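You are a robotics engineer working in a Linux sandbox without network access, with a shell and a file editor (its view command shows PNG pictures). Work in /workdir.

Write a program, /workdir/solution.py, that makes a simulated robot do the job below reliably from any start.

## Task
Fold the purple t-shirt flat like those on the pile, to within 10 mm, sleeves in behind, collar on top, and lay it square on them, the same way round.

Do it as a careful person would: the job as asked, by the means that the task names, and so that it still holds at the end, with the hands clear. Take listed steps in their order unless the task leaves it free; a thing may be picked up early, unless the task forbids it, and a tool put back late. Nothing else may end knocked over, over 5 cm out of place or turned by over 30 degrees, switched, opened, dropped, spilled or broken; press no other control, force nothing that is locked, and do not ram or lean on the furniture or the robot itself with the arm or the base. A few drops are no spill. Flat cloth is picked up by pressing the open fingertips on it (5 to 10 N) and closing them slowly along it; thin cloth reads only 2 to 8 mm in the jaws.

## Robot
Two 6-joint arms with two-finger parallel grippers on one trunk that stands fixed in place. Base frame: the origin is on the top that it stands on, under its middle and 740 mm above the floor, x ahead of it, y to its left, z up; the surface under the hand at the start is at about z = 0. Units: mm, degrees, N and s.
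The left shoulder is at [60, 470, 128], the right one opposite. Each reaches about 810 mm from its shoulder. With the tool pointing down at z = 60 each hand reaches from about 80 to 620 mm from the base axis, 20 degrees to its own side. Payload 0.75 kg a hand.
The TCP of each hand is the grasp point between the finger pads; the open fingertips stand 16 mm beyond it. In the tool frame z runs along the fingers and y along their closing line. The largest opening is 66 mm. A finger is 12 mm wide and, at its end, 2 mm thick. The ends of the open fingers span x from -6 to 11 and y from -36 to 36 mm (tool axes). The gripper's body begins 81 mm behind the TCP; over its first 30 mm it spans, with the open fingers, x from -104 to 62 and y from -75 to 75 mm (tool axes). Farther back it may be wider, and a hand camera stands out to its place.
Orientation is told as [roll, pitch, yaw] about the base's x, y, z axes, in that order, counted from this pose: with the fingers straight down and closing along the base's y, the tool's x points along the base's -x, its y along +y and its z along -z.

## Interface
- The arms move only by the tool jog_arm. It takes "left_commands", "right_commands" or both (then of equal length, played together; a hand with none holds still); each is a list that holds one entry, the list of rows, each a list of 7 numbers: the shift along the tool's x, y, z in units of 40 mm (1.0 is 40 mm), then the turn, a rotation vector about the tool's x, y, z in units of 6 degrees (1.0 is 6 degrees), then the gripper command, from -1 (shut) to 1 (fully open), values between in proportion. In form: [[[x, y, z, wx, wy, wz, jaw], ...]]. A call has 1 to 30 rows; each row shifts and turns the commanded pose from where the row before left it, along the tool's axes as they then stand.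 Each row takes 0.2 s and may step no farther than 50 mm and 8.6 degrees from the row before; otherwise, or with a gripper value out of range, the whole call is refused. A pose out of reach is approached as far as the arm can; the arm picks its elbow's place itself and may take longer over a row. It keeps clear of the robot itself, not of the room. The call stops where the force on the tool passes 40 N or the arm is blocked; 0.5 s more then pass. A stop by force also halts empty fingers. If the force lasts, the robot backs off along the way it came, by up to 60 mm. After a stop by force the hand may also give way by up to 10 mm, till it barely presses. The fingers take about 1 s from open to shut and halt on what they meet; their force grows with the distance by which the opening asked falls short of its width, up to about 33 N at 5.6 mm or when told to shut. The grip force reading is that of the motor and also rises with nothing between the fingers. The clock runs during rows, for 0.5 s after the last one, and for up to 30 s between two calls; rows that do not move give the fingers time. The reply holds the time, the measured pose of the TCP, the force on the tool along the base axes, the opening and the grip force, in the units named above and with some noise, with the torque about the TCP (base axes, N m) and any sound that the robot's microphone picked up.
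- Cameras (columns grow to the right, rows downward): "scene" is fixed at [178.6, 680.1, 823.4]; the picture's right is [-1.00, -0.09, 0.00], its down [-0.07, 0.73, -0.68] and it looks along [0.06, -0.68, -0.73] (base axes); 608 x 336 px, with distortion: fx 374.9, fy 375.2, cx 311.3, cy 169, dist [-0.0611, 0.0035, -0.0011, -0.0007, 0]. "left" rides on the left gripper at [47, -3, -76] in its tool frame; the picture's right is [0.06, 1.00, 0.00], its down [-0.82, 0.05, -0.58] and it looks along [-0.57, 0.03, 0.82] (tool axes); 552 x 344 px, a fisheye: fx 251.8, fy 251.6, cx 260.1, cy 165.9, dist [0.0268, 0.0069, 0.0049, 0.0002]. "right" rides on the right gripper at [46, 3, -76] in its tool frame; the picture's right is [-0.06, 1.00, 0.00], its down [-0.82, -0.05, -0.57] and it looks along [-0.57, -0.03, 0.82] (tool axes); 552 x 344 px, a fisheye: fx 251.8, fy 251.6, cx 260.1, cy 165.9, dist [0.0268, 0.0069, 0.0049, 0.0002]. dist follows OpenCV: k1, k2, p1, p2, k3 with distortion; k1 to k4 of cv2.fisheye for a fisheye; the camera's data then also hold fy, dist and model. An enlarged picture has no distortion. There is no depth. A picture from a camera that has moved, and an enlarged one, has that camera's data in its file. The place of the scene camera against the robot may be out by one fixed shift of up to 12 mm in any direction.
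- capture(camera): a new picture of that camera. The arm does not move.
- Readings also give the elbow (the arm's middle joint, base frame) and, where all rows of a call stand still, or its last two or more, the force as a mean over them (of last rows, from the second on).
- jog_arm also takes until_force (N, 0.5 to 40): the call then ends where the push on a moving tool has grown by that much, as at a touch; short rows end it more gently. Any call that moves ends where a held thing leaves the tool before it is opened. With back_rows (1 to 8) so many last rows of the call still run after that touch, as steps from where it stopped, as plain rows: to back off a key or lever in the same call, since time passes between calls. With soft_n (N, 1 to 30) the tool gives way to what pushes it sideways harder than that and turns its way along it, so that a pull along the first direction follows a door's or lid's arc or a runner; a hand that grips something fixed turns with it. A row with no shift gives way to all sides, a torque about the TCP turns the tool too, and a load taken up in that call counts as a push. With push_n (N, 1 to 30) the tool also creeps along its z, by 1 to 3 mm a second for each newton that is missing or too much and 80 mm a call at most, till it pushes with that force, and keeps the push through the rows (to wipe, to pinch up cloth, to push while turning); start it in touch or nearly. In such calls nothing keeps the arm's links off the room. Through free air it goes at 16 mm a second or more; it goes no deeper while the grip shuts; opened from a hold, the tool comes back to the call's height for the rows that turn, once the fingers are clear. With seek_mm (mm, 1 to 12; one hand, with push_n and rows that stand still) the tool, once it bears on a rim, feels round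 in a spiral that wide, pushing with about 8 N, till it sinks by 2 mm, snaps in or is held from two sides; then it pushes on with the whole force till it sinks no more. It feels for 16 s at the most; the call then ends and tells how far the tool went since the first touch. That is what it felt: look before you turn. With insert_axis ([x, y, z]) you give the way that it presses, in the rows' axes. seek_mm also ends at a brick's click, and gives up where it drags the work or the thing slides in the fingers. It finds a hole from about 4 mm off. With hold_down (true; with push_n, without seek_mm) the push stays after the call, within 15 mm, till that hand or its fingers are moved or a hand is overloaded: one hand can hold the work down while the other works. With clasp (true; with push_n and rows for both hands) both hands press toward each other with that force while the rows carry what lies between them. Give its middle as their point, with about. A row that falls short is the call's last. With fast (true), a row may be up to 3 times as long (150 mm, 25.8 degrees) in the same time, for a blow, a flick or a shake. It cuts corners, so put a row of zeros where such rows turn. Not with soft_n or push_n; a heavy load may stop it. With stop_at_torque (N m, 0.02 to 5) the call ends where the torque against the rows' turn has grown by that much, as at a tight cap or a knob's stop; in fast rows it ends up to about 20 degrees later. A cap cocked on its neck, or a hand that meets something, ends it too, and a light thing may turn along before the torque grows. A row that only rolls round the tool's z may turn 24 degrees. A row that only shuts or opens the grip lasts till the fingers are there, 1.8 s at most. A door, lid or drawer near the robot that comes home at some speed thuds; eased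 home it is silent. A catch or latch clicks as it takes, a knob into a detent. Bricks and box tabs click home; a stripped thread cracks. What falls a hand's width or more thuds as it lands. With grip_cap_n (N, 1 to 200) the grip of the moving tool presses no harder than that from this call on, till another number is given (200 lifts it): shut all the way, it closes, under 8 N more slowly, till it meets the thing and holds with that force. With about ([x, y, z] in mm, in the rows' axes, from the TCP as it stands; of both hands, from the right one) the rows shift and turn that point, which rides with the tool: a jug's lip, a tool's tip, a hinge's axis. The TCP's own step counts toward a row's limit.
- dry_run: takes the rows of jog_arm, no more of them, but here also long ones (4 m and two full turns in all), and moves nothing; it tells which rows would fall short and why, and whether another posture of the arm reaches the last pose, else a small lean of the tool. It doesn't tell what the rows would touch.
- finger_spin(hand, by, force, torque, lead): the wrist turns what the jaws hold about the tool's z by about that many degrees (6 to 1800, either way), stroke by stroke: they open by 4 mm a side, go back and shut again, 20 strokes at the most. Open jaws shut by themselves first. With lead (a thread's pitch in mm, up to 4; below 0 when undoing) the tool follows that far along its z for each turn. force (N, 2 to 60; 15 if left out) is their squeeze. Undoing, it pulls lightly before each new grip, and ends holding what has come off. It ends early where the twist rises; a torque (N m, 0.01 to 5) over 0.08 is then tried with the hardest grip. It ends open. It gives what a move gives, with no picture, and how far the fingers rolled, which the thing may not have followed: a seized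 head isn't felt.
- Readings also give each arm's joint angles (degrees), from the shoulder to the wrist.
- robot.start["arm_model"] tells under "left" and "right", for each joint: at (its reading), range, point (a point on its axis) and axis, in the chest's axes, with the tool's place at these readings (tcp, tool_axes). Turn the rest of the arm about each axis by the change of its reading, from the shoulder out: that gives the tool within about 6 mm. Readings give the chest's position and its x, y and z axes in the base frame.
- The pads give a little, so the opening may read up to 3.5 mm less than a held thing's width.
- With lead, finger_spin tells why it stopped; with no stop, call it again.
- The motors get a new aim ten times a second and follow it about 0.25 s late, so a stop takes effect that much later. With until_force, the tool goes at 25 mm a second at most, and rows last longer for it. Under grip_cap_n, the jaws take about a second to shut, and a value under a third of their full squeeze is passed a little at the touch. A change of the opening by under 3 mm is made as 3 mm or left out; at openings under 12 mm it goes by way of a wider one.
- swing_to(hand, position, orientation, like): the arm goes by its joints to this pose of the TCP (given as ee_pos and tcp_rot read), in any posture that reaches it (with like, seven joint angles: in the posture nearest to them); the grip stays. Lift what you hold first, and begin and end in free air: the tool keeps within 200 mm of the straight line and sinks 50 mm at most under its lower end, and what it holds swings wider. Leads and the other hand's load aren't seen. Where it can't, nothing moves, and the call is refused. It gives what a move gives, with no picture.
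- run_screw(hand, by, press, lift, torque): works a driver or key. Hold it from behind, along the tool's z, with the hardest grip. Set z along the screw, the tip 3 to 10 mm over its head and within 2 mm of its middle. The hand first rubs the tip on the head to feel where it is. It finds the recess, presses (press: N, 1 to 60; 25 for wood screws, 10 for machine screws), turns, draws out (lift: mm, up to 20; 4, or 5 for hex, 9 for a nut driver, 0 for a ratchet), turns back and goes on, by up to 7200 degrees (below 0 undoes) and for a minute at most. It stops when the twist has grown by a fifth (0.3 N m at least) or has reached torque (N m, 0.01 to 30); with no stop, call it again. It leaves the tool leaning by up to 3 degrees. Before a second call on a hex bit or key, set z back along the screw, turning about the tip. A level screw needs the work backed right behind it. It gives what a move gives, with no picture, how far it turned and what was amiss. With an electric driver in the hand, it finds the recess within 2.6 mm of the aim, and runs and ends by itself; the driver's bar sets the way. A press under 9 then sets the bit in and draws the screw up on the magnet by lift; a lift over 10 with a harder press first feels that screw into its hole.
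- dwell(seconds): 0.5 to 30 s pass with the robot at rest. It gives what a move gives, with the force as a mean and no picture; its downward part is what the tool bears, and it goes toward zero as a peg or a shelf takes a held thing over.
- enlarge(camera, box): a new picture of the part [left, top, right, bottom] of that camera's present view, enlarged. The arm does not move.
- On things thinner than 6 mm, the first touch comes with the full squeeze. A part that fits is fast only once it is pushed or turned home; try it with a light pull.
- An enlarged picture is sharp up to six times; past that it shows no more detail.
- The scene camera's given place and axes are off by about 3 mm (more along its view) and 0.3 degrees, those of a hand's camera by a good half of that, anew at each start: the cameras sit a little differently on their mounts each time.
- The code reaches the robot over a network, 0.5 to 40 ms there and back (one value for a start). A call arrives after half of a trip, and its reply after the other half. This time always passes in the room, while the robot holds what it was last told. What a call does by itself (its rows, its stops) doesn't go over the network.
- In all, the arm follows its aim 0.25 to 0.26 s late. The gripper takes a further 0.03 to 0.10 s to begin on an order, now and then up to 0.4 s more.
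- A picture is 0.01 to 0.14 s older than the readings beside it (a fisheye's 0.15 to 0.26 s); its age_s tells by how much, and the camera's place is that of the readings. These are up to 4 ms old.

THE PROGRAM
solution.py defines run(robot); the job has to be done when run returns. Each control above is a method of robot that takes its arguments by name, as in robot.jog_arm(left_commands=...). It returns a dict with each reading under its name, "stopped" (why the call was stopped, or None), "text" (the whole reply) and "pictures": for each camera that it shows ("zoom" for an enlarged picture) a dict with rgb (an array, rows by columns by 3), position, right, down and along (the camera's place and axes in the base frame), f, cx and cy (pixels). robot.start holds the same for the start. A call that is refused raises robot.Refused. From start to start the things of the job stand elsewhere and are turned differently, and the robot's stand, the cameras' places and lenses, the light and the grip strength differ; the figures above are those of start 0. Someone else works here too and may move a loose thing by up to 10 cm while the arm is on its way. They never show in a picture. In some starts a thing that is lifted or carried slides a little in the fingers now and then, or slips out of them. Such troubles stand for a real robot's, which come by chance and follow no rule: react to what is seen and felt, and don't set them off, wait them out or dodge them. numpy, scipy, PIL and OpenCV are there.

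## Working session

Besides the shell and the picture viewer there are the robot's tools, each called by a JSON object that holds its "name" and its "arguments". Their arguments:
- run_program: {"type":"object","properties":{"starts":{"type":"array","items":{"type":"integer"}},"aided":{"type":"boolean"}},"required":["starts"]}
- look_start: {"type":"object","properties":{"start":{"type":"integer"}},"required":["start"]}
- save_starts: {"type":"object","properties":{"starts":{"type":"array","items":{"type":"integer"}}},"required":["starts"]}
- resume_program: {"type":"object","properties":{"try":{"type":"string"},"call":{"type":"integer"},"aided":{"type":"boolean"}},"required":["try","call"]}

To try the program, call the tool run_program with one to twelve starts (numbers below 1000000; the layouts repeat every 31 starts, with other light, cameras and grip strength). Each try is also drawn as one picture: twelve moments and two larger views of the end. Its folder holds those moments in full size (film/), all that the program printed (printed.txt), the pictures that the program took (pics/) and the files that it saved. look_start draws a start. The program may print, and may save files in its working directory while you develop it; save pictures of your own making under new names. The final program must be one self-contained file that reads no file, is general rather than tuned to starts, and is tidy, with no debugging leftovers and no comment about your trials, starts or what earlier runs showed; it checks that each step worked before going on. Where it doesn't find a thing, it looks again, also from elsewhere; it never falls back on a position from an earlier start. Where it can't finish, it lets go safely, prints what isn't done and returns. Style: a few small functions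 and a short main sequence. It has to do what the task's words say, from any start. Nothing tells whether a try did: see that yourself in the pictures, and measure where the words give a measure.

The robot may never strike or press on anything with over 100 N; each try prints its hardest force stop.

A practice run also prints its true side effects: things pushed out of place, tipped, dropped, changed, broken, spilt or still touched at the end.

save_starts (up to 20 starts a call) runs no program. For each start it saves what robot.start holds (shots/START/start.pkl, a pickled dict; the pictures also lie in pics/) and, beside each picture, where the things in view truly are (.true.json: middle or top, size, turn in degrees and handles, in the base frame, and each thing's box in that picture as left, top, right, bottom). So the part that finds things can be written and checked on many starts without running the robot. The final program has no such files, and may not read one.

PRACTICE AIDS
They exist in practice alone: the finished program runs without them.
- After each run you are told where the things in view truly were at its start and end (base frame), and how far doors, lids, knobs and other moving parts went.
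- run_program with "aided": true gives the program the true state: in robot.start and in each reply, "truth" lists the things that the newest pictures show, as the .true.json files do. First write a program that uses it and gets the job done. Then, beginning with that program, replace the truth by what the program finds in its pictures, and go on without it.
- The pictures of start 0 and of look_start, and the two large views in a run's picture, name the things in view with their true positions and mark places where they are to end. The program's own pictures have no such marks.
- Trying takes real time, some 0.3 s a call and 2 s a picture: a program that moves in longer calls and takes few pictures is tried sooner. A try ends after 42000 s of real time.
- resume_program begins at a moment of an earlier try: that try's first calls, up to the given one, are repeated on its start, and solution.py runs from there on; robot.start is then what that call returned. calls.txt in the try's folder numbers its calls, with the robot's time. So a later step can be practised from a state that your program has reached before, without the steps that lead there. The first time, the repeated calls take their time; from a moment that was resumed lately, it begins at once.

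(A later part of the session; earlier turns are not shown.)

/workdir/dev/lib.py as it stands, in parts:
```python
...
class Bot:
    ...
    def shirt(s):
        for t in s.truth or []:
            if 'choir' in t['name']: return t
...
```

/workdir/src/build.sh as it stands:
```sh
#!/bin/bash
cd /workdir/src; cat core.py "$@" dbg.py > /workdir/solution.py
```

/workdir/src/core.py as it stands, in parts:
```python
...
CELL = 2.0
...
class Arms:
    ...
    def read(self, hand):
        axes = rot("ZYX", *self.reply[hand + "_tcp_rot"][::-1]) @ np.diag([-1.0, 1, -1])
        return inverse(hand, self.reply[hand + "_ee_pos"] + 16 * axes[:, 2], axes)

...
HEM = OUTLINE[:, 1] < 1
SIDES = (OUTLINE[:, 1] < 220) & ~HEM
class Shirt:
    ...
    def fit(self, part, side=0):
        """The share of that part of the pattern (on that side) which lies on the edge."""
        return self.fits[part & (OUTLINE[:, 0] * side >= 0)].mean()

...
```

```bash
        self.arms.pile_top = mark[2] + 3
        print("pile", self.arms.pile, self.arms.pile_size, mark, SPY.thing("folded"))  # DBG
        show(chart, "pile", marks, [self.arms.pile.world(self.arms.pile_size / 2 * [[1, 1], [1, -1], [-1, -1], [-1, 1]])])  # DBG

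    def site(self, outline, x, y, angle):
        """The frame at x, y or farther left in which that outline lies clear of the pile."""
        frames = [Frame(np.array([x, left], float), angle) for left in range(y, 300, 5)]
        return min(frames, key=lambda frame: self.arms.over_pile(frame.world(trace(outline, 10)[0]), 20).sum())

    def choose_bench(self):
        self.bench, self.rope_site = self.site(PATTERN, 530, 100, 160), self.site(ROPE_LAID, 445, 145, 180)
        corners = self.arms.pile.world(self.arms.pile_size / 2 * grid((-1, 1), (-1, 1)))
        self.rope_start = max(-40, (corners[:, 1] + 70 - np.maximum(0, 260 - corners[:, 0])).max())
        print("bench", self.bench, self.rope_site, self.rope_start)  # DBG

    def look(self, points, name="", height=3):
        """The shirt, looked for round `points` and from there on as far as it goes."""
        pictures = []
        for _ in range(3):
            pictures += self.eyes.cover("left", at_height(points, 0), (430, 600), most=3)
            chart = self.eyes.chart(pictures, (-100, -350), (720, 800), height)
            shirt = Shirt(chart)
            points = shirt.edge + 16 * toward(shirt.normals)
            points = points[(chart.at(chart.seen, points) == 0) & ~self.arms.over_pile(points, 60)]
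            if len(points) < 3:
                break
        show(chart, name, lines=[getattr(self, "frame", shirt.frame).world(PATTERN)])  # DBG
        print("shirt", len(pictures), shirt.frame.origin, round(shirt.frame.angle), "area", len(shirt.points) * 4, "neck %.2f sh %.2f %.2f hem %.2f sides %.2f %.2f all %.2f" % (shirt.fit(NECK), shirt.fit(SHOULDERS, -1), shirt.fit(SHOULDERS, 1), shirt.fit(HEM), shirt.fit(SIDES, -1), shirt.fit(SIDES, 1), shirt.fits.mean()), shirt.face_up())  # DBG
        save(self)  # DBG
        return shirt

    def look_bench(self, name=""):
        return self.look(self.bench.world(grid(np.linspace(-230, 230, 7), np.linspace(-20, 450, 6))), name)

    # ------------------------------------------------------------ unfolding

    def tip(self, shirt, score, inset=22):
        """A pinch just inside the point of the edge with the best score, and the bearing from it inward."""
        end = shirt.edge[np.argmax(score)]
        inward = bearing(shirt.points[norm(shirt.points - end) < 45].mean(0) - end)
        return end + inset * toward(inward), inward

    def pull(self, grip, line, height):
        """The left hand hangs the shirt from one point and drags it out along the table."""
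        self.let_go = np.array([345, self.rope_start + min(height, 530) + 30])
        path = spaced([[*grip, 0, 0], [*grip, 170, 0], [345, self.rope_start, height, 0], [*self.let_go, 25, 0]])
        self.hands.carry({"left": Move(grip, line, path, opening=60, anchored=False, slack=2)})
        self.hands.release(["left"], 90)

    def spread(self, grips, lines, frame, depth, drag, widest, **how):
        """Both hands hang the shirt up, stretch it and lay it down along the frame, ending at its origin."""
        span, middle = grips["left"] - grips["right"], (grips["left"] + grips["right"]) / 2
        width, back = min(norm(span), widest), min(depth + drag, 330)
        start = [*middle, 0, bearing(span), norm(span)]
        paths = abreast([start, [*middle, 120, *start[3:]], waypoint(frame, back, depth + 70, width)])
        self.hands.carry({h: Move(grips[h], lines[h], paths[h], **how) for h in HANDS})
        for _ in range(3):
            if width >= widest:
                break
            way = [waypoint(frame, back, depth + 70, w) for w in (width, min(width + 40, widest))]
            self.hands.follow(abreast(way), step=12)
            width, reached = way[1][4], norm(self.arms.tip("left") - self.arms.tip("right"))
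            print("stretch", width, reached)  # DBG
            if reached < width - 17:
                width = reached + 12
                break
        snap("hang", "scene")  # DBG
        way = ((back, depth + 70), (depth + drag, depth + 30), (45, 55), (20, 12))
        self.hands.follow(abreast([waypoint(frame, v, z, width) for v, z in way]), step=V["lay"])
        self.let_go = frame.world([width / 2, 20])
        self.hands.release(HANDS, frame.angle + 180, V["sstroke"] * how.get("anchored", True))

    def spread_rope(self, shirt):
        ends = {"left": self.tip(shirt, shirt.edge[:, 1])}
        ends["right"] = self.tip(shirt, norm(shirt.edge - ends["left"][0]))
        self.spread({h: ends[h][0] for h in HANDS}, {h: ends[h][1] + 90 for h in HANDS}, self.rope_site, 270, 45, 510,
                    opening=60, anchored=False, slack=2)

    def pair(self, shirt, places):
        """These two places of the pattern for the two hands; None if the shirt could not end face down that way."""
        order = np.argsort(shirt.frame.world(places)[:, 1])[::-1]
        if (shirt.face_up() or shirt.fits.mean() > 0.8) and shirt.face_up() == (places[order[0]][0] > 0):
            return None
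        return dict(zip(HANDS, shirt.frame.world(places)[order]))

    def shoulder_grips(self, shirt):
        distance, near = shirt.tree.query(shirt.frame.world([[-145, 385], [145, 385]]))
        if shirt.fit(NECK) > 0.6 and shirt.fit(SHOULDERS) > 0.6 and distance.max() < 30 and len(shirt.points) * CELL ** 2 > 62000:
            return self.pair(shirt, shirt.frame.local(shirt.edge[near]) - [0, 30])

    def hem_grips(self, shirt):
        if shirt.fit(HEM) > 0.6 and min(shirt.fit(SIDES, s) for s in (-1, 1)) > 0.5:
            hem = OUTLINE[HEM & shirt.fits, 0]
            return self.pair(shirt, np.array([[hem.min() + 10, 28], [hem.max() - 10, 28]]))

    def is_flat(self, shirt):
        parts = [shirt.fit(HEM), shirt.fit(NECK), shirt.fit(SIDES, -1), shirt.fit(SIDES, 1)]
        return min(parts) > 0.7 and not shirt.face_up() and abs(wrap(shirt.frame.angle - self.bench.angle)) < 20

    def unfold(self):
        shirt, last, pulls, hems = self.look(grid(np.linspace(50, 350, 4), np.linspace(0, 350, 4)), "heap"), None, 0, 0
        for _ in range(10):
            if self.is_flat(shirt) or (hems >= 2 and self.hem_grips(shirt) and last == "hem"):
                return shirt
            step, around = "failed", grid(np.linspace(130, 570, 6), np.linspace(self.rope_start - 40, self.rope_start + 600, 7))
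            try:
                if grips := self.hem_grips(shirt):
                    self.spread(grips, dict.fromkeys(HANDS, shirt.frame.angle + 180), self.bench, 425, V["drag"],
                                norm(grips["left"] - grips["right"]) + 14, slack=0.5)
                    step, hems = "hem", hems + 1
                elif last != "shoulders" and (grips := self.shoulder_grips(shirt)):
                    self.spread(grips, dict.fromkeys(HANDS, shirt.frame.angle), self.bench, 375, 70,
                                norm(grips["left"] - grips["right"]) + 20, slack=0.7)
                    step = "shoulders"
                elif last == "pull" and pulls >= 2:
                    self.spread_rope(shirt)
                    step = "rope"
                elif pulls == 0:
                    self.pull(*self.tip(shirt, shirt.edge @ toward(70), 35), 470)
                    step, pulls = "pull", 1
                else:
                    grip, inward = self.tip(shirt, norm(shirt.edge - self.let_go))
                    self.pull(grip, inward + 90, 590)
                    step, pulls = "pull", pulls + 1
                last = step
            except (Trouble, self.arms.robot.Refused) as trouble:
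                print("TROUBLE", trouble)
                self.recover()
            shirt = self.look_bench(step) if step in ("hem", "shoulders") else self.look(around, step)
        raise Trouble("the shirt did not come flat")

    def recover(self):
        """Lets go of the cloth and raises both hands."""
        arms = self.arms
        arms.queue = []
        for hand in HANDS:
            try:
                arms.plan({hand: [self.hands.shifted(hand, arms.aim(hand), [0, 0, 12])]}, {hand: OPEN}, rows=3)
                arms.plan({hand: [self.hands.shifted(hand, arms.aim(hand), [0, 30 * SIDE[hand], max(5, 170 - arms.tip(hand)[2])])]})
                arms.play()
            except (Trouble, arms.robot.Refused) as trouble:
                print("TROUBLE 2", trouble)

    # ------------------------------------------------------------ folding

    def arc(self, grip, target, line, top=0.75, end=9, lean=0, beyond=None, **how):
        """The move that turns the cloth at `grip` over to `target`."""
        part = np.linspace(0, 1, 7)[1:]
        aim = target if beyond is None else beyond
        xy = grip + (aim - grip) * (0.5 * part + 0.25 - 0.25 * np.cos(np.pi * part))[:, None]
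        z = top * norm(target - grip) / 2 * np.sin(np.pi * part) + (end + 0.26 * lean) * part
        if beyond is not None:
            xy, z = np.vstack([xy, target]), np.append(z, z[-1])
        return Move(grip, line, np.column_stack([xy, z, 0 * z]), lean=lean * toward(bearing(grip - target)), **how)

    def flip(self, *choices):
        moves = self.hands.carry(*choices)
        move = next(iter(moves.values()))
        self.hands.release(moves, bearing(move.path[-1, :2] - move.grip), V["stroke"], exact=True)

    def reach_of(self, shirt, side, v):
        """How far the cloth reaches to that side of the frame at v."""
        local = self.frame.local(shirt.points)
        return np.max(side * local[abs(local[:, 1] - v) < 8, 0], initial=0)

    def side_move(self, shirt, side, v, over=0, **how):
        u = self.reach_of(shirt, side, v) - 30
        at = lambda u, v: self.frame.world([side * u, v])
        return self.arc(at(u, v), at(2 * FOLD - u, v), self.frame.angle - side * (90 + 15 * (u > 165)), lean=V["lean"],
                        beyond=at(2 * FOLD - u, v + over) if over else None, **how)

    def profile(self, shirt):
        print("profile", [[round(self.reach_of(shirt, side, v)) for v in (15, 60, 120, 200, 280, 340, 385)] for side in (-1, 1)])  # DBG
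        return shirt

    def fold_side(self, shirt, side):
        way = V["side"][side > 0]
        print("SIDE", side, way)
        if way == "two":
            cuff, corner = self.side_move(shirt, side, 290, end=12), self.side_move(shirt, side, 20)
            self.flip({"left": cuff, "right": corner})
            return self.profile(self.look_bench(way))
        if way[0] == "c":
            self.flip(*[{h: self.side_move(shirt, side, int(way[1:]), top=1.0)} for h in HANDS])
            shirt = self.profile(self.look_bench(way))
        over = int(way[1:]) if way[0] == "o" else 0
        self.flip(*[{h: self.side_move(shirt, side, 290, over, end=12)} for h in HANDS])
        return self.profile(self.look_bench("cuff%d" % over))

    def correct_side(self, shirt, side):
        reach = self.reach_of(shirt, side, 25)
        if not FOLD + 12 < reach < 135:
            return shirt
        grip = self.frame.world([side * (reach - 24), 36])
        path = spaced([[*grip, 0, 0], [*self.frame.world([side * (reach - 24 - 2 * (reach - FOLD - 2) - 6), 36]), 0, 0]])
        self.hands.wipe(*[{h: Move(grip, self.frame.angle, path, opening=40, anchored=False, level=3)} for h in HANDS])
        return self.profile(self.look_bench("wipe"))

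    def strip_frame(self, shirt):
        angle = min(self.frame.angle + np.arange(-12, 12.1, 0.5), key=lambda a: rectangle(shirt.points, a)[1].prod())
        return rectangle(shirt.points, angle)

    def near_end(self, shirt, frame, u):
        local = frame.local(shirt.points)
        return local[abs(local[:, 0] - u) < 8, 1].min()

    def fold_half(self, shirt):
        frame, size = self.strip_frame(shirt)
        print("strip", frame, size)  # DBG
        moves = {}
        for hand in HANDS:
            u = SIDE[hand] * V["hu"]
            grip = frame.world([u, self.near_end(shirt, frame, u) + 30])
            moves[hand] = self.arc(grip, grip + (V["half"] - 60) * toward(frame.angle), frame.angle + 180, top=0.8, end=20, lean=V["lean"], slack=0.5, level=2)
        self.flip(moves)
        return self.look(frame.world(grid([-130, 0, 130], [-50, 100, 250])), "half", 8)

    def transfer(self, shirt):
        frame, size = self.strip_frame(shirt)
        print("package", frame, size)  # DBG
        pile, top, length, inset, width = self.arms.pile, self.arms.pile_top, self.arms.pile_size[1], V["inset"], 2 * V["hu"]
        end = np.mean([self.near_end(shirt, frame, u * width / 2) for u in (-1, 1)])
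        hang = size[1] / 2 - end - inset
        paths = abreast([waypoint(frame, end + inset, 0, width), waypoint(frame, -20, hang - 30, width), waypoint(frame, 0, hang + top + 30, width),
                         waypoint(pile, length / 2 + 25, hang + top + 30, width), waypoint(pile, length / 2 + 12, hang + top + 5, width),
                         waypoint(pile, inset - length / 2 + 25, top + 50, width), waypoint(pile, inset - length / 2, top + 12, width)])
        self.hands.carry({h: Move(frame.world([SIDE[h] * width / 2, end + inset]), frame.angle + 180, paths[h], opening=inset + 18, slack=0.5, level=5) for h in HANDS})
        snap("laid", "scene")  # DBG
        self.hands.release(HANDS, pile.angle + 180, V["stroke"], exact=True)
        show(self.pile_chart(pile.origin, top)(top + 8), "end", lines=[pile.world(self.arms.pile_size / 2 * [[1, 1], [1, -1], [-1, -1], [-1, 1]])])  # DBG


FOLD = 90
STARTS = [0, 1, 2, 3, 7, 8, 9, 12, 15, 16, 19, 27]
SIDES_V = [("two", "o0"), ("o20", "c20"), ("c80", "o35"), ("two", "c80"), ("c20", "o20"), ("o0", "c50")]
V = {}


def job(robot):
    k = STARTS.index(start_no()) if start_no() in STARTS else 0
    V.update(side=SIDES_V[k % 6], lay=[42, 28, 48][k % 3], drag=[25, 50][k % 2], sstroke=[25, 0][k // 6], lean=[0, 28][(k // 2) % 2], stroke=[25, 25, 0][(k // 4) % 3],
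             ease=[0, 2][k % 2], hu=[64, 72][(k // 3) % 2], half=[405, 415][k % 2], inset=[32, 44][(k // 2) % 2])
    print(V)
    j = Job(robot)
    j.find_pile()
    j.choose_bench()
    shirt = j.unfold()
    j.frame = shirt.frame
    j.profile(shirt)
    for side in (-1, 1):
        for step in (j.fold_side, j.correct_side):
            try:
                shirt = step(shirt, side)
            except (Trouble, robot.Refused) as trouble:
                print("TROUBLE", trouble)
                j.recover()
                shirt = j.look_bench("failed")
    j.transfer(j.fold_half(shirt))
    j.arms.plan({h: [j.arms.resting(h)] for h in HANDS})
    j.arms.play()
EOF
./build.sh hands.py job2.py; cd ..; python - <<'EOF'
import re
s=open('dev/sim.py').read()
s=s.replace("box=lambda a,b,c,d:A([[a,c],[b,c],[b,d],[a,d]],float); f=F(A([138.,150]),2)","box=lambda a,b,c,d:A([[a,c],[b,c],[b,d],[a,d]],float); f=F(A([535.,105]),161); g=F(A([190.,230]),-21)")
s=s.replace("tri=[F(A([520.,60]),140).world(P[2:-1])]","tri=[F(A([627.,236]),207).world(np.c_[P[:,0],P[:,1].clip(200,500)])]")
s=s.replace("s.script=[[box(280,420,200,500)],rope,rope,tri,clip(-300,300),clip(-300,157),clip(-300,92),clip(-157,92),clip(-92,92),clip(-92,92,200),[]]",
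 "s.script=[[box(280,420,200,500)],rope,tri,[g.world(np.c_[P[:,0],P[:,1].clip(0,350)])],clip(-300,300)]; s.clip=clip; s.tail=True")
s=s.replace("        if len(s.script)==7: poly(s.tri.world(A([[-20,300],[20,300],[20,340],[-20,340]])),3,(220,170,60))\n","")
s=s.replace("and s.script: s.shapes=s.script.pop(0)","""and s.script: s.shapes=s.script.pop(0)
        elif not s.script and any(s.r[h+'_finger_gap']<4<r[h+'_finger_gap'] for h in SH):
            import traceback; fr=sys._getframe(); L={}
            while fr: L[fr.f_code.co_name]=fr.f_locals; fr=fr.f_back
            if 'fold_side' in L and ('over' in L['fold_side'] or L['fold_side']['way']=='two'): s.shapes=s.clip(-110,300) if L['fold_side']['side']<0 else s.clip(-92,110)
            if 'fold_half' in L: s.shapes=s.clip(-92,92,205)
            if 'transfer' in L: s.shapes=[]""")
open('dev/sim.py','w').write(s)
EOF
time python dev/sim.py 0; grep -v "take<\|snap" /tmp/m_start0/log.txt | cut -c1-250
```

```text
{'left': array([ 0. ,  0. ,  0. ,  1.1, -1.8, -3.7]), 'right': array([ 0. ,  0. ,  0. , -3.9,  2.5,  3.3])}
Fri Jan  1 21:15:48 2027
{'side': ('two', 'o0'), 'lay': 42, 'drag': 25, 'sstroke': 25, 'lean': 0, 'stroke': 25, 'ease': 0, 'hu': 64, 'half': 405, 'inset': 32}
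CAL [10, 10] 0.36 [ 161.  -187.9   61.5   98.7 -162.4   61.7  116.1 -237.8   61.9] {'left': array([-0. ,  0. ,  0. ,  1.1, -1.8, -3.7]), 'right': array([ 0.1,  0.1,  0. , -3.9,  2.5,  3.4])}
pile Frame(origin=array([ 179.1, -183.1]), angle=np.float64(13.038655307765396)) [193.7 230.9] [ 125.3 -196.    61.7] {'name': 'folded purple t-shirt', 'centre': [180.0, -184.0, 52.0], 'size': [189.0, 229.0, 21.0], 'yaw': -77.0, 'tilt': 0, 'foot_top_
== chart 01_pile after call 52 {'top_z': 78.0, 'own_corners': [[108.0, 162.0, 2.0], [103.0, 220.0, 2.0], [94.0, 180.0, 23.0], [178.0, 168.0, 1.0]], 'lies_open': 0.21, 'neck': [162.0, 229.0, 3.0]}
bench Frame(origin=array([530., 100.]), angle=160) Frame(origin=array([445., 155.]), angle=180) 7.240305218791121
== chart 02_heap after call 54 {'top_z': 78.0, 'own_corners': [[108.0, 162.0, 2.0], [103.0, 220.0, 2.0], [94.0, 180.0, 23.0], [178.0, 168.0, 1.0]], 'lies_open': 0.21, 'neck': [162.0, 229.0, 3.0]}
shirt 1 [92.5 54.4] 118 area 23624 neck 0.00 sh 0.00 0.00 hem 0.45 sides 0.00 0.83 all 0.19 False
touch 18 {'left': (array([139., 251.]), -97, array([345., 507.,  25.,   0.]), array([  7.,  -1., 130.,   0.,  51.,  14.]))}
#55 touch<carry<pull<unfold t=90.7 dt=3.7 real=0 | l p=[134, 256, 51] F=[0, -1, 0] gap=60.0 
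#56 touch<carry<pull<unfold t=91.8 dt=1.1 real=0 | l p=[134, 256, 19] F=[0, -1, 0] gap=60.0 
lag {'left': array([-0. , -0.1,  0.1])}
#57 carry<pull<unfold t=92.9 dt=1.1 real=0 | l p=[134, 256, 13] F=[0, -1, 0] gap=3 
#59 carry<pull<unfold t=99.4 dt=6.5 real=0 | l p=[340, 434, 104] F=[0, -1, 0] gap=3 
#60 carry<pull<unfold t=100.3 dt=0.9 real=0 | l p=[339, 504, 41] F=[0, -1, 0] gap=3 
#62 rise<release<pull<unfold t=102.2 dt=1.9 real=0 | l p=[340, 517, 166] F=[0, -1, 0] gap=30.0 
== chart 03_pull after call 68 {'top_z': 78.0, 'own_corners': [[108.0, 162.0, 2.0], [103.0, 220.0, 2.0], [94.0, 180.0, 23.0], [178.0, 168.0, 1.0]], 'lies_open': 0.21, 'neck': [162.0, 229.0, 3.0]}
shirt 3 [418.1 350.1] 180 area 42316 neck 0.00 sh 0.00 0.00 hem 0.96 sides 0.62 0.61 all 0.35 False
touch 639 {'left': (array([390., 487.]), 360, array([268., 344., 495., -20.]), array([ -29.,  -16.,   49.,   -2.,  118., -101.])), 'right': (array([390., 207.]), 360, array([172.,  81., 495., -20.]), array([72.,  8., 53., 22., 50., -1.]))}
#69 touch<carry<spread<unfold t=114.4 dt=4.7 real=0 | l p=[406, 483, 51] F=[0, -1, 0] gap=42.0 | r p=[402, 197, 53] F=[0, -1, 0] gap=42.0 
#70 touch<carry<spread<unfold t=115.5 dt=1.1 real=0 | l p=[406, 484, 19] F=[0, -1, 0] gap=42.0 | r p=[403, 198, 31] F=[0, -1, 0] gap=42.0 
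lag {'left': array([ 0.1,  0.1, -0. ]), 'right': array([ 0.7,  1.4, 10. ])}
#71 carry<spread<unfold t=117.6 dt=2.1 real=0 | l p=[385, 484, 12] F=[0, -1, 0] gap=3 | r p=[382, 204, 14] F=[0, -1, 0] gap=3 
#74 carry<spread<unfold t=120.9 dt=3.3 real=0 | l p=[255, 349, 506] F=[0, -1, 0] gap=3 | r p=[167, 69, 512] F=[0, -1, 0] gap=3 
#75 follow<spread<unfold t=122.0 dt=1.1 real=0 | l p=[257, 355, 506] F=[0, -1, 0] gap=3 | r p=[156, 66, 510] F=[0, -1, 0] gap=3 
stretch 294.0 293.97715120714287
#77 follow<spread<unfold t=126.7 dt=4.7 real=0 | l p=[549, 249, 23] F=[0, -1, 0] gap=3 | r p=[459, -19, 31] F=[0, -1, 0] gap=3 
#80 rise<release<spread<unfold t=129.2 dt=2.5 real=0 | l p=[583, 236, 144] F=[0, -1, 0] gap=30.0 | r p=[491, -36, 156] F=[0, -1, 0] gap=30.0 
== chart 04_hem after call 84 {'top_z': 78.0, 'own_corners': [[108.0, 162.0, 2.0], [103.0, 220.0, 2.0], [94.0, 180.0, 23.0], [178.0, 168.0, 1.0]], 'lies_open': 0.21, 'neck': [162.0, 229.0, 3.0]}
shirt 2 [713.  275.9] 197 area 28308 neck 0.80 sh 0.00 1.00 hem 0.00 sides 0.00 0.00 all 0.20 False
touch 28 {'left': (array([345., 490.]), 1, array([345., 567.,  25.,   0.]), array([ 19.,   1., 127.,  -0.,  52., -72.]))}
#85 touch<carry<pull<unfold t=138.1 dt=3.1 real=0 | l p=[339, 486, 51] F=[0, -1, 0] gap=60.0 
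#86 touch<carry<pull<unfold t=139.2 dt=1.1 real=0 | l p=[339, 487, 19] F=[0, -1, 0] gap=60.0 
lag {'left': array([ 0.1, -0. ,  0.1])}
#87 carry<pull<unfold t=140.3 dt=1.1 real=0 | l p=[339, 487, 12] F=[0, -1, 0] gap=3 
#89 carry<pull<unfold t=146.8 dt=6.5 real=0 | l p=[334, 198, 415] F=[0, -1, 0] gap=3 
#90 carry<pull<unfold t=149.5 dt=2.7 real=0 | l p=[340, 562, 41] F=[0, -1, 0] gap=3 
#92 rise<release<pull<unfold t=151.4 dt=1.9 real=0 | l p=[341, 576, 166] F=[0, -1, 0] gap=30.0 
== chart 05_pull after call 96 {'top_z': 78.0, 'own_corners': [[108.0, 162.0, 2.0], [103.0, 220.0, 2.0], [94.0, 180.0, 23.0], [178.0, 168.0, 1.0]], 'lies_open': 0.21, 'neck': [162.0, 229.0, 3.0]}
shirt 2 [626.  236.1] 207 area 82448 neck 1.00 sh 1.00 1.00 hem 0.00 sides 0.08 0.08 all 0.57 False
touch 29 {'left': (array([245., 204.]), 207, array([270., 349., 445., -47.]), array([-31., -17.,  60.,   2., 119.,  80.])), 'right': (array([375., -55.]), 207, array([170.,  77., 445., -47.]), array([77., 12., 47.,  4., 65.,  7.]))}
#97 touch<carry<spread<unfold t=161.5 dt=5.7 real=0 | l p=[220, 198, 51] F=[0, -1, 0] gap=42.0 | r p=[352, -50, 52] F=[0, -1, 0] gap=42.0 
#98 touch<carry<spread<unfold t=162.6 dt=1.1 real=0 | l p=[220, 198, 19] F=[0, -1, 0] gap=42.0 | r p=[353, -50, 20] F=[0, -1, 0] gap=42.0 
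lag {'left': array([-0., -0., -0.]), 'right': array([0. , 0. , 0.1])}
#99 carry<spread<unfold t=164.7 dt=2.1 real=0 | l p=[239, 208, 12] F=[0, -1, 0] gap=3 | r p=[372, -41, 10] F=[0, -1, 0] gap=3 
#102 carry<spread<unfold t=168.0 dt=3.3 real=0 | l p=[258, 352, 458] F=[0, -1, 0] gap=3 | r p=[159, 69, 463] F=[0, -1, 0] gap=3 
#103 follow<spread<unfold t=168.7 dt=0.7 real=0 | l p=[262, 361, 458] F=[0, -1, 0] gap=3 | r p=[158, 59, 465] F=[0, -1, 0] gap=3 
stretch 310.03954960881964 310.01824707489556
#105 follow<spread<unfold t=172.8 dt=4.1 real=0 | l p=[552, 254, 24] F=[0, -1, 0] gap=3 | r p=[457, -27, 31] F=[0, -1, 0] gap=3 
#108 rise<release<spread<unfold t=175.5 dt=2.7 real=0 | l p=[585, 242, 144] F=[0, -1, 0] gap=30.0 | r p=[491, -43, 158] F=[0, -1, 0] gap=30.0 
== chart 06_shoulders after call 112 {'top_z': 78.0, 'own_corners': [[108.0, 162.0, 2.0], [103.0, 220.0, 2.0], [94.0, 180.0, 23.0], [178.0, 168.0, 1.0]], 'lies_open': 0.21, 'neck': [162.0, 229.0, 3.0]}
shirt 2 [188.9 230.9] 339 area 124136 neck 0.00 sh 0.00 0.00 hem 1.00 sides 1.00 1.00 all 0.70 False
touch 45 {'left': (array([267., 354.]), 519, array([270., 349., 495.,   1.]), array([-27., -16.,  49.,  -4., 118.,  80.])), 'right': (array([162.,  84.]), 519, array([170.,  76., 495.,   1.]), array([80., 11., 45., -4., 59., 10.]))}
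#113 touch<carry<spread<unfold t=185.4 dt=4.3 real=0 | l p=[240, 362, 51] F=[0, -1, 0] gap=42.0 | r p=[132, 102, 52] F=[0, -1, 0] gap=42.0 
#114 touch<carry<spread<unfold t=186.5 dt=1.1 real=0 | l p=[240, 363, 19] F=[0, -1, 0] gap=42.0 | r p=[132, 102, 20] F=[0, -1, 0] gap=42.0 
lag {'left': array([-0.1,  0.1,  0.1]), 'right': array([ 0.1,  0. , -0. ])}
#115 carry<spread<unfold t=188.6 dt=2.1 real=0 | l p=[260, 355, 13] F=[0, -1, 0] gap=3 | r p=[152, 95, 9] F=[0, -1, 0] gap=3 
#118 carry<spread<unfold t=191.7 dt=3.1 real=0 | l p=[257, 354, 506] F=[0, -1, 0] gap=3 | r p=[157, 67, 510] F=[0, -1, 0] gap=3 
#119 follow<spread<unfold t=192.4 dt=0.7 real=0 | l p=[259, 360, 506] F=[0, -1, 0] gap=3 | r p=[155, 61, 510] F=[0, -1, 0] gap=3 
stretch 304.2957320895254 304.3666333266372
#121 follow<spread<unfold t=196.9 dt=4.5 real=0 | l p=[551, 252, 24] F=[0, -1, 0] gap=3 | r p=[458, -24, 31] F=[0, -1, 0] gap=3 
#124 rise<release<spread<unfold t=199.4 dt=2.5 real=0 | l p=[585, 242, 144] F=[0, -1, 0] gap=30.0 | r p=[488, -37, 155] F=[0, -1, 0] gap=30.0 
== chart 07_hem after call 128 {'top_z': 78.0, 'own_corners': [[108.0, 162.0, 2.0], [103.0, 220.0, 2.0], [94.0, 180.0, 23.0], [178.0, 168.0, 1.0]], 'lies_open': 0.21, 'neck': [162.0, 229.0, 3.0]}
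shirt 2 [534.8 105.3] 161 area 145480 neck 1.00 sh 1.00 1.00 hem 1.00 sides 1.00 1.00 all 1.00 False
profile [[157, 158, 158, 158, 226, 231, 160], [158, 158, 158, 158, 225, 231, 160]]
SIDE -1 two
touch 69 {'left': (array([195.,  10.]), 266, array([268., 220.,  12.,   0.]), array([-50.,   7., 123.,  -0.,  50., -46.])), 'right': (array([474.,  -8.]), 251, array([499.,  62.,   9.,   0.]), array([52., 54., 49., -5., 43., 74.]))}
#129 touch<carry<flip<fold_side t=212.9 dt=4.3 real=0 | l p=[188, -6, 51] F=[0, -1, 0] gap=42.0 | r p=[460, -16, 52] F=[0, -1, 0] gap=42.0 
#130 touch<carry<flip<fold_side t=214.0 dt=1.1 real=0 | l p=[189, -6, 19] F=[0, -1, 0] gap=42.0 | r p=[460, -16, 20] F=[0, -1, 0] gap=42.0 
lag {'left': array([ 0., -0.,  0.]), 'right': array([-0.,  0., -0.])}
#131 carry<flip<fold_side t=216.1 dt=2.1 real=0 | l p=[190, 15, 9] F=[0, -1, 0] gap=3 | r p=[467, 4, 8] F=[0, -1, 0] gap=3 
#134 carry<flip<fold_side t=218.0 dt=1.9 real=0 | l p=[262, 223, 28] F=[0, -1, 0] gap=3 | r p=[491, 66, 28] F=[0, -1, 0] gap=3 
#137 rise<release<flip<fold_side t=220.7 dt=2.7 real=0 | l p=[274, 259, 153] F=[0, -1, 0] gap=30.0 | r p=[479, 65, 122] F=[0, -1, 0] gap=30.0 
== chart 08_two after call 141 {'top_z': 78.0, 'own_corners': [[108.0, 162.0, 2.0], [103.0, 220.0, 2.0], [94.0, 180.0, 23.0], [178.0, 168.0, 1.0]], 'lies_open': 0.21, 'neck': [162.0, 229.0, 3.0]}
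shirt 2 [534.3 105.2] 161 area 119064 neck 1.00 sh 0.17 1.00 hem 0.85 sides 0.00 1.00 all 0.63 False
profile [[111, 111, 111, 111, 112, 112, 111], [157, 157, 157, 158, 224, 231, 160]]
touch 24 {'left': (array([472.,  35.]), 161, array([487.,  76.,   0.,   0.]), array([-43.,  56.,  40.,   0.,  84.,  66.]))}
#142 touch<wipe<correct_side t=233.4 dt=6.5 real=0 | l p=[466, 41, 103] F=[0, -1, 0] gap=40.0 
#143 touch<wipe<correct_side t=234.3 dt=0.9 real=0 | l p=[467, 41, 54] F=[0, -1, 0] gap=40.0 
#144 touch<wipe<correct_side t=235.4 dt=1.1 real=0 | l p=[467, 41, 22] F=[0, -1, 0] gap=40.0 
lag {'left': array([ 0. , -0. ,  0.1])}
#145 wipe<correct_side t=236.9 dt=1.5 real=0 | l p=[481, 81, 11] F=[0, -1, 0] gap=40.0 
#147 rise<wipe<correct_side t=238.0 dt=1.1 real=0 | l p=[482, 83, 135] F=[0, -1, 0] gap=40.0 
== chart 09_wipe after call 151 {'top_z': 78.0, 'own_corners': [[108.0, 162.0, 2.0], [103.0, 220.0, 2.0], [94.0, 180.0, 23.0], [178.0, 168.0, 1.0]], 'lies_open': 0.21, 'neck': [162.0, 229.0, 3.0]}
shirt 2 [534.8 105.3] 161 area 119200 neck 1.00 sh 0.17 1.00 hem 0.87 sides 0.00 1.00 all 0.63 False
profile [[111, 111, 111, 111, 111, 111, 111], [158, 157, 158, 157, 224, 231, 160]]
SIDE 1 o0
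touch 2 {'left': (array([327., 391.]), 56, array([253., 179.,  12.,   0.]), array([-56.,  10., 118.,  -0.,  52., -22.]))}
#152 touch<carry<flip<fold_side t=248.7 dt=5.3 real=0 | l p=[332, 407, 51] F=[0, -1, 0] gap=42.0 
#153 touch<carry<flip<fold_side t=249.8 dt=1.1 real=0 | l p=[332, 407, 19] F=[0, -1, 0] gap=42.0 
lag {'left': array([-0. , -0.1,  0.1])}
#154 carry<flip<fold_side t=251.9 dt=2.1 real=0 | l p=[320, 390, 12] F=[0, -1, 0] gap=3 
#156 carry<flip<fold_side t=253.8 dt=1.9 real=0 | l p=[248, 183, 28] F=[0, -1, 0] gap=3 
#158 rise<release<flip<fold_side t=256.3 dt=2.5 real=0 | l p=[235, 146, 153] F=[0, -1, 0] gap=30.0 
== chart 10_cuff0 after call 162 {'top_z': 78.0, 'own_corners': [[108.0, 162.0, 2.0], [103.0, 220.0, 2.0], [94.0, 180.0, 23.0], [178.0, 168.0, 1.0]], 'lies_open': 0.21, 'neck': [162.0, 229.0, 3.0]}
shirt 2 [517.1  59.8] 160 area 85380 neck 0.33 sh 0.00 0.33 hem 0.64 sides 0.00 1.00 all 0.33 False
profile [[93, 93, 93, 93, 94, 94, 93], [111, 110, 110, 110, 110, 110, 109]]
touch 19 {'left': (array([529., 199.]), 161, array([515., 158.,   0.,   0.]), array([-34.,  47.,  57.,   0.,  76.,  75.]))}
#163 touch<wipe<correct_side t=269.2 dt=6.5 real=0 | l p=[513, 206, 177] F=[0, -1, 0] gap=41.625 
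#164 touch<wipe<correct_side t=270.9 dt=1.7 real=0 | l p=[520, 195, 53] F=[0, -1, 0] gap=40.0 
#165 touch<wipe<correct_side t=272.0 dt=1.1 real=0 | l p=[520, 195, 21] F=[0, -1, 0] gap=40.0 
lag {'left': array([-0.1,  0. , -0.1])}
#166 wipe<correct_side t=273.5 dt=1.5 real=0 | l p=[506, 154, 10] F=[0, -1, 0] gap=40.0 
#168 rise<wipe<correct_side t=274.6 dt=1.1 real=0 | l p=[504, 155, 134] F=[0, -1, 0] gap=40.0 
== chart 11_wipe after call 172 {'top_z': 78.0, 'own_corners': [[108.0, 162.0, 2.0], [103.0, 220.0, 2.0], [94.0, 180.0, 23.0], [178.0, 168.0, 1.0]], 'lies_open': 0.21, 'neck': [162.0, 229.0, 3.0]}
shirt 2 [517.7  59.7] 160 area 85284 neck 0.30 sh 0.00 0.33 hem 0.64 sides 0.00 1.00 all 0.32 False
profile [[93, 93, 93, 94, 93, 93, 93], [111, 110, 110, 109, 110, 110, 109]]
strip Frame(origin=array([335.1, 183.3]), angle=np.float64(160.91045829998518)) [204.4 429.4]
touch 221 {'left': (array([531., 183.]), 341, array([205., 296.,  20.,   0.]), array([ -39.,  -10.,  143.,  -15.,   50., -101.])), 'right': (array([489.,  62.]), 341, array([163., 175.,  20.,   0.]), array([79., 45., 63.,  9., 41.,  3.]))}
#173 touch<carry<flip<fold_half t=286.7 dt=6.5 real=0 | l p=[500, 182, 212] F=[0, -1, 0] gap=48.4390243902439 | r p=[515, -156, 233] F=[0, -1, 0] gap=38.78048780487805 
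#174 touch<carry<flip<fold_half t=290.2 dt=3.5 real=0 | l p=[537, 200, 50] F=[0, -1, 0] gap=42.0 | r p=[507, 56, 59] F=[0, -1, 0] gap=42.0 
#175 touch<carry<flip<fold_half t=291.3 dt=1.1 real=0 | l p=[537, 200, 18] F=[0, -1, 0] gap=42.0 | r p=[508, 56, 27] F=[0, -1, 0] gap=42.0 
lag {'left': array([ 0.,  0., -0.]), 'right': array([ 0., -0., -0.])}
#176 carry<flip<fold_half t=293.4 dt=2.1 real=0 | l p=[520, 188, 7] F=[0, -1, 0] gap=3 | r p=[488, 62, 14] F=[0, -1, 0] gap=3 
#179 carry<flip<fold_half t=297.1 dt=3.7 real=0 | l p=[200, 299, 37] F=[0, -1, 0] gap=3 | r p=[158, 176, 40] F=[0, -1, 0] gap=3 
#182 rise<release<flip<fold_half t=299.6 dt=2.5 real=0 | l p=[163, 312, 162] F=[0, -1, 0] gap=30.0 | r p=[117, 188, 165] F=[0, -1, 0] gap=30.0 
== chart 12_half after call 184 {'top_z': 78.0, 'own_corners': [[108.0, 162.0, 2.0], [103.0, 220.0, 2.0], [94.0, 180.0, 23.0], [178.0, 168.0, 1.0]], 'lies_open': 0.21, 'neck': [162.0, 229.0, 3.0]}
shirt 1 [317.3 110.3] 161 area 39292 neck 0.00 sh 0.00 0.00 hem 0.60 sides 0.00 0.86 all 0.23 False
package Frame(origin=array([233.4, 209.1]), angle=np.float64(160.91045829998518)) [185.  225.4]
touch 100 {'left': (array([330., 243.]), 341, array([  83., -140.,   77.,   32.]), array([ -78.,   36.,   72.,  -39.,   50., -161.])), 'right': (array([288., 122.]), 341, array([ 112., -264.,   77.,   32.]), array([ 49., -39., 157.,  37.,  48., -76.]
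#185 touch<carry<transfer t=308.4 dt=4.1 real=0 | l p=[348, 238, 56] F=[0, -1, 0] gap=50.0 | r p=[306, 117, 60] F=[0, -1, 0] gap=50.0 
#186 touch<carry<transfer t=309.5 dt=1.1 real=0 | l p=[348, 238, 24] F=[0, -1, 0] gap=50.0 | r p=[307, 116, 28] F=[0, -1, 0] gap=50.0 
lag {'left': array([ 0. ,  0. , -0.1]), 'right': array([-0.,  0.,  0.])}
#187 carry<transfer t=311.6 dt=2.1 real=0 | l p=[324, 246, 16] F=[0, -1, 0] gap=3 | r p=[283, 124, 16] F=[0, -1, 0] gap=3 
#190 carry<transfer t=316.9 dt=5.3 real=0 | l p=[84, -128, 90] F=[0, -1, 0] gap=3 | r p=[119, -262, 97] F=[0, -1, 0] gap=3 
#194 rise<release<transfer t=319.6 dt=2.7 real=0 | l p=[50, -135, 212] F=[0, -1, 0] gap=30.0 | r p=[71, -270, 224] F=[0, -1, 0] gap=30.0 
== chart 13_end after call 196 {'top_z': 78.0, 'own_corners': [[108.0, 162.0, 2.0], [103.0, 220.0, 2.0], [94.0, 180.0, 23.0], [178.0, 168.0, 1.0]], 'lies_open': 0.21, 'neck': [162.0, 229.0, 3.0]}
#197 <module> t=329.6 dt=5.5 real=0 | r p=[302, -499, 305] F=[0, -1, 0] gap=66.0 
END Fri Jan  1 21:16:00 2027
real	0m12.280s
user	0m15.218s
sys	0m0.179s
```

```bash
cd /workdir/src; python - <<'EOF'
s=open('job2.py').read()
s=s.replace("if shirt.fit(HEM) > 0.6 and min(shirt.fit(SIDES, s) for s in (-1, 1)) > 0.5:","if shirt.fit(HEM) > 0.6 and min(shirt.fit(SIDES, s) for s in (-1, 1)) > 0.5 and len(shirt.points) * CELL ** 2 > 70000:")
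open('job2.py','w').write(s)
EOF
./build.sh hands.py job2.py; cd ..; for s in 2 3 12 19; do python dev/sim.py $s >/dev/null; echo == $s; grep -E "^touch|TROUBLE|sim:|Error|bench|thick" /tmp/m_start$s/log.txt | cut -c1-100; done
```

```text
== 2
bench Frame(origin=array([530., 125.]), angle=160) Frame(origin=array([445., 245.]), angle=180) 46.2
touch 15 {'left': (array([214., 200.]), -127, array([345., 546.,  25.,   0.]), array([ 15.,   0., 12
touch 23 {'left': (array([402., 217.]), 222, array([345., 606.,  25.,   0.]), array([ 26.,   3., 124
touch 33 {'left': (array([345., 487.]), 1, array([130., 464., 340.,   1.]), array([ -30.,  -55.,  10
touch 113 {'left': (array([ 450., -106.]), 182, array([345., 606.,  25.,   0.]), array([ 26.,   3., 
touch 47 {'left': (array([267., 353.]), 519, array([270., 374., 495.,   1.]), array([-17., -18.,  50
#127 take<cover<look<look_bench t=207.6 dt=3.5 real=0 | l p=[260, 231, 492] F=[1, 1, -1] gap=66.0 | 
#129 take<cover<look<look_bench t=209.5 dt=1.9 real=0 | l p=[439, 209, 372] F=[1, 1, -1] gap=66.0 
touch 12 {'left': (array([417.,  11.]), 251, array([442.,  82.,  16.,   0.]), array([-36.,  38.,  75
#138 take<cover<look<look_bench t=226.3 dt=3.9 real=0 | l p=[324, 223, 388] F=[1, 1, -1] gap=66.0 
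#140 take<cover<look<look_bench t=228.8 dt=2.5 real=0 | l p=[239, 152, 411] F=[1, 1, -1] gap=66.0 
touch 9 {'left': (array([194.,   8.]), 266, array([268., 221.,  19.,   0.]), array([-34.,   2., 132.
#149 take<cover<look<look_bench t=245.2 dt=2.7 real=0 | l p=[342, 214, 348] F=[1, 1, -1] gap=66.0 
#151 take<cover<look<look_bench t=247.9 dt=2.7 real=0 | l p=[351, 344, 382] F=[1, 1, -1] gap=66.0 
touch 24 {'left': (array([472.,  35.]), 161, array([486.,  76.,   0.,   0.]), array([-43.,  56.,  40
#159 take<cover<look<look_bench t=262.3 dt=2.7 real=0 | l p=[342, 341, 390] F=[1, 1, -1] gap=66.0 
#161 take<cover<look<look_bench t=265.4 dt=3.1 real=0 | l p=[318, 152, 390] F=[1, 1, -1] gap=66.0 
touch 5 {'left': (array([326., 390.]), 56, array([253., 180.,  19.,   0.]), array([-67.,  21., 103.,
#170 take<cover<look<look_bench t=281.8 dt=3.1 real=0 | l p=[342, 201, 355] F=[1, 1, -1] gap=66.0 
#172 take<cover<look<look_bench t=284.5 dt=2.7 real=0 | l p=[231, 239, 375] F=[1, 1, -1] gap=66.0 
touch 17 {'left': (array([529., 199.]), 161, array([514., 158.,   0.,   0.]), array([-34.,  47.,  57
#179 take<cover<look<look_bench t=294.2 dt=2.3 real=0 | l p=[346, 181, 381] F=[1, 1, -1] gap=66.0 
#181 take<cover<look<look_bench t=296.7 dt=2.5 real=0 | l p=[261, 244, 402] F=[1, 1, -1] gap=66.0 
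touch 227 {'left': (array([530., 183.]), 341, array([204., 296.,  27.,   0.]), array([ -45.,  -24., 
touch 94 {'left': (array([319., 248.]), 341, array([211., -58.,  77.,  20.]), array([ -72.,   30.,  
== 3
bench Frame(origin=array([530., 100.]), angle=160) Frame(origin=array([445., 145.]), angle=180) -40
touch 19 {'left': (array([236., 204.]), -103, array([345., 460.,  25.,   0.]), array([ -2.,  -2., 13
touch 28 {'left': (array([402., 217.]), 222, array([345., 520.,  25.,   0.]), array([ 10.,  -1., 130
touch 22 {'left': (array([346., 491.]), 3, array([130., 366., 340.,   1.]), array([ -47.,  -41.,   9
touch 29 {'left': (array([245., 205.]), 207, array([269., 349., 445., -47.]), array([-31., -17.,  60
#108 take<cover<look<look_bench t=173.6 dt=3.5 real=0 | l p=[198, 328, 358] F=[0, 0, 0] gap=66.0 | r
#110 take<cover<look<look_bench t=175.5 dt=1.9 real=0 | l p=[315, 196, 424] F=[0, 0, 0] gap=66.0 
touch 45 {'left': (array([267., 354.]), 519, array([270., 349., 495.,   1.]), array([-27., -16.,  49
#124 take<cover<look<look_bench t=198.5 dt=4.7 real=0 | l p=[339, 150, 345] F=[0, 0, 0] gap=66.0 | r
#126 take<cover<look<look_bench t=203.0 dt=4.5 real=0 | l p=[197, 268, 378] F=[0, 0, 0] gap=66.0 
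touch 89 {'left': (array([195.,   8.]), 266, array([268., 221.,  19.,   0.]), array([-34.,   3., 132
#137 take<cover<look<look_bench t=219.6 dt=3.9 real=0 | l p=[253, 207, 413] F=[0, 0, 0] gap=66.0 | r
#139 take<cover<look<look_bench t=221.9 dt=2.3 real=0 | l p=[306, 190, 377] F=[0, 0, 0] gap=66.0 
touch 25 {'left': (array([473.,  35.]), 161, array([487.,  76.,   0.,   0.]), array([-43.,  56.,  40
#147 take<cover<look<look_bench t=235.7 dt=2.7 real=0 | l p=[325, 201, 390] F=[0, 0, 0] gap=66.0 
#149 take<cover<look<look_bench t=238.2 dt=2.5 real=0 | l p=[240, 131, 412] F=[0, 0, 0] gap=66.0 
touch 20 {'left': (array([501., 253.]), 71, array([476., 180.,  16.,   0.]), array([-44.,  45.,  62.
#158 take<cover<look<look_bench t=254.8 dt=3.7 real=0 | l p=[344, 194, 344] F=[0, 0, 0] gap=66.0 
#160 take<cover<look<look_bench t=257.5 dt=2.7 real=0 | l p=[351, 324, 379] F=[0, 0, 0] gap=66.0 
touch 5 {'left': (array([326., 390.]), 56, array([254., 180.,  19.,   0.]), array([-66.,  21., 103.,
#169 take<cover<look<look_bench t=274.3 dt=3.3 real=0 | l p=[271, 166, 358] F=[0, 0, 0] gap=66.0 
#171 take<cover<look<look_bench t=277.0 dt=2.7 real=0 | l p=[298, 222, 366] F=[0, 0, 0] gap=66.0 
touch 19 {'left': (array([529., 199.]), 161, array([515., 158.,   0.,   0.]), array([-34.,  47.,  57
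#179 take<cover<look<look_bench t=290.4 dt=2.1 real=0 | l p=[343, 179, 357] F=[0, 0, 0] gap=66.0 
#181 take<cover<look<look_bench t=293.1 dt=2.7 real=0 | l p=[233, 216, 378] F=[0, 0, 0] gap=66.0 
touch 210 {'left': (array([534., 192.]), 341, array([198., 307.,  27.,   0.]), array([ -53.,  -31., 
touch 1303 {'left': (array([323., 254.]), 341, array([ 218., -158.,   77.,  -13.]), array([ -74.,   
== 12
bench Frame(origin=array([530., 100.]), angle=160) Frame(origin=array([445., 145.]), angle=180) -40
touch 18 {'left': (array([158., 240.]), -127, array([345., 460.,  25.,   0.]), array([ -2.,  -2., 13
touch 28 {'left': (array([402., 217.]), 222, array([345., 520.,  25.,   0.]), array([ 10.,  -1., 130
touch 24 {'left': (array([344., 489.]), 3, array([130., 365., 340.,   1.]), array([ -47.,  -41.,   9
touch 29 {'left': (array([245., 203.]), 207, array([269., 348., 445., -47.]), array([-32., -17.,  60
#111 take<cover<look<look_bench t=185.4 dt=3.3 real=0 | l p=[202, 249, 374] F=[0, 0, 0] gap=66.0 | r
#113 take<cover<look<look_bench t=189.9 dt=4.5 real=0 | l p=[350, 133, 349] F=[0, 0, 0] gap=66.0 
touch 45 {'left': (array([266., 354.]), 519, array([270., 349., 495.,   1.]), array([-27., -16.,  49
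#127 take<cover<look<look_bench t=212.9 dt=3.3 real=0 | l p=[269, 193, 501] F=[0, 0, 0] gap=66.0 | r
#129 take<cover<look<look_bench t=214.8 dt=1.9 real=0 | l p=[347, 142, 377] F=[0, 0, 0] gap=66.0 
touch 9 {'left': (array([194.,   8.]), 266, array([267., 221.,  19.,   0.]), array([-34.,   2., 132.
#139 take<cover<look<look_bench t=234.3 dt=4.3 real=0 | l p=[335, 184, 389] F=[0, 0, 0] gap=66.0 
#141 take<cover<look<look_bench t=236.8 dt=2.5 real=0 | l p=[247, 112, 414] F=[0, 0, 0] gap=66.0 
touch 24 {'left': (array([472.,  35.]), 161, array([486.,  76.,   0.,   0.]), array([-43.,  56.,  40
#148 take<cover<look<look_bench t=247.9 dt=3.5 real=0 | l p=[300, 134, 405] F=[0, 0, 0] gap=66.0 
#150 take<cover<look<look_bench t=250.2 dt=2.3 real=0 | l p=[337, 110, 372] F=[0, 0, 0] gap=66.0 
touch 63 {'left': (array([557., 232.]), 71, array([533., 161.,  16.,   0.]), array([-44.,  54.,  46.
#159 take<cover<look<look_bench t=262.8 dt=2.3 real=0 | l p=[285, 94, 384] F=[0, 0, 0] gap=66.0 
#161 take<cover<look<look_bench t=265.3 dt=2.5 real=0 | l p=[336, 158, 369] F=[0, 0, 0] gap=66.0 
touch 5 {'left': (array([326., 390.]), 56, array([253., 179.,  19.,   0.]), array([-67.,  21., 103.,
#170 take<cover<look<look_bench t=280.3 dt=3.1 real=0 | l p=[353, 162, 356] F=[0, 0, 0] gap=66.0 
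#172 take<cover<look<look_bench t=283.0 dt=2.7 real=0 | l p=[228, 198, 380] F=[0, 0, 0] gap=66.0 
touch 17 {'left': (array([529., 199.]), 161, array([514., 158.,   0.,   0.]), array([-34.,  47.,  57
#179 take<cover<look<look_bench t=294.1 dt=3.7 real=0 | l p=[153, 279, 360] F=[0, 0, 0] gap=66.0 
#181 take<cover<look<look_bench t=296.0 dt=1.9 real=0 | l p=[266, 205, 410] F=[0, 0, 0] gap=66.0 
touch 220 {'left': (array([532., 183.]), 341, array([196., 299.,  27.,   0.]), array([ -47.,  -26., 
touch 107 {'left': (array([320., 248.]), 342, array([ 166., -228.,   78.,   42.]), array([ -74.,   5
== 19
bench Frame(origin=array([530., 100.]), angle=160) Frame(origin=array([445., 200.]), angle=180) 12.7
touch 17 {'left': (array([148., 242.]), -104, array([345., 513.,  25.,   0.]), array([  9.,  -1., 13
touch 25 {'left': (array([399., 218.]), 217, array([345., 573.,  25.,   0.]), array([ 20.,   1., 127
touch 27 {'left': (array([346., 486.]), 0, array([130., 419., 340.,   1.]), array([ -28.,  -50.,  10
touch 32 {'left': (array([245., 205.]), 207, array([267., 341., 445., -49.]), array([-34., -17.,  60
#113 take<cover<look<look_bench t=186.9 dt=3.5 real=0 | l p=[196, 308, 357] F=[0, 0, -1] gap=66.0 | 
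#115 take<cover<look<look_bench t=188.8 dt=1.9 real=0 | l p=[318, 177, 434] F=[0, 0, -1] gap=66.0 
touch 45 {'left': (array([267., 354.]), 519, array([270., 349., 495.,   1.]), array([-27., -16.,  49
#129 take<cover<look<look_bench t=211.4 dt=3.3 real=0 | l p=[199, 248, 372] F=[0, 0, -1] gap=66.0 | 
#131 take<cover<look<look_bench t=215.9 dt=4.5 real=0 | l p=[346, 132, 352] F=[0, 0, -1] gap=66.0 
touch 38 {'left': (array([474.,  -9.]), 251, array([499.,  63.,  16.,   0.]), array([-38.,  49.,  52
#141 take<cover<look<look_bench t=233.2 dt=3.1 real=0 | l p=[134, 245, 346] F=[0, 0, -1] gap=66.0 
#143 take<cover<look<look_bench t=235.1 dt=1.9 real=0 | l p=[346, 162, 358] F=[0, 0, -1] gap=66.0 
#145 take<cover<look<look_bench t=237.8 dt=2.7 real=0 | l p=[342, 162, 420] F=[0, 0, -1] gap=66.0 
touch 9 {'left': (array([195.,   8.]), 266, array([268., 222.,  19.,   0.]), array([-34.,   3., 132.
#154 take<cover<look<look_bench t=256.0 dt=4.3 real=0 | l p=[333, 182, 386] F=[0, 0, -1] gap=66.0 
#156 take<cover<look<look_bench t=258.5 dt=2.5 real=0 | l p=[244, 110, 412] F=[0, 0, -1] gap=66.0 
touch 25 {'left': (array([473.,  35.]), 161, array([487.,  76.,   0.,   0.]), array([-43.,  56.,  40
#163 take<cover<look<look_bench t=269.8 dt=3.7 real=0 | l p=[297, 132, 401] F=[0, 0, -1] gap=66.0 
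#165 take<cover<look<look_bench t=272.1 dt=2.3 real=0 | l p=[334, 108, 372] F=[0, 0, -1] gap=66.0 
touch 5 {'left': (array([326., 390.]), 56, array([254., 181.,  19.,   0.]), array([-66.,  21., 103.,
#174 take<cover<look<look_bench t=288.9 dt=3.5 real=0 | l p=[279, 149, 369] F=[0, 0, -1] gap=66.0 
#176 take<cover<look<look_bench t=291.4 dt=2.5 real=0 | l p=[306, 208, 379] F=[0, 0, -1] gap=66.0 
touch 19 {'left': (array([529., 199.]), 161, array([515., 159.,   0.,   0.]), array([-34.,  47.,  57
#184 take<cover<look<look_bench t=305.0 dt=2.1 real=0 | l p=[350, 160, 353] F=[0, 0, -1] gap=66.0 
#186 take<cover<look<look_bench t=307.7 dt=2.7 real=0 | l p=[225, 197, 376] F=[0, 0, -1] gap=66.0 
touch 219 {'left': (array([534., 191.]), 341, array([208., 304.,  27.,   0.]), array([ -50.,  -28., 
touch 86 {'left': (array([323., 255.]), 341, array([196., -88.,  77.,  21.]), array([ -73.,   45.,  
```

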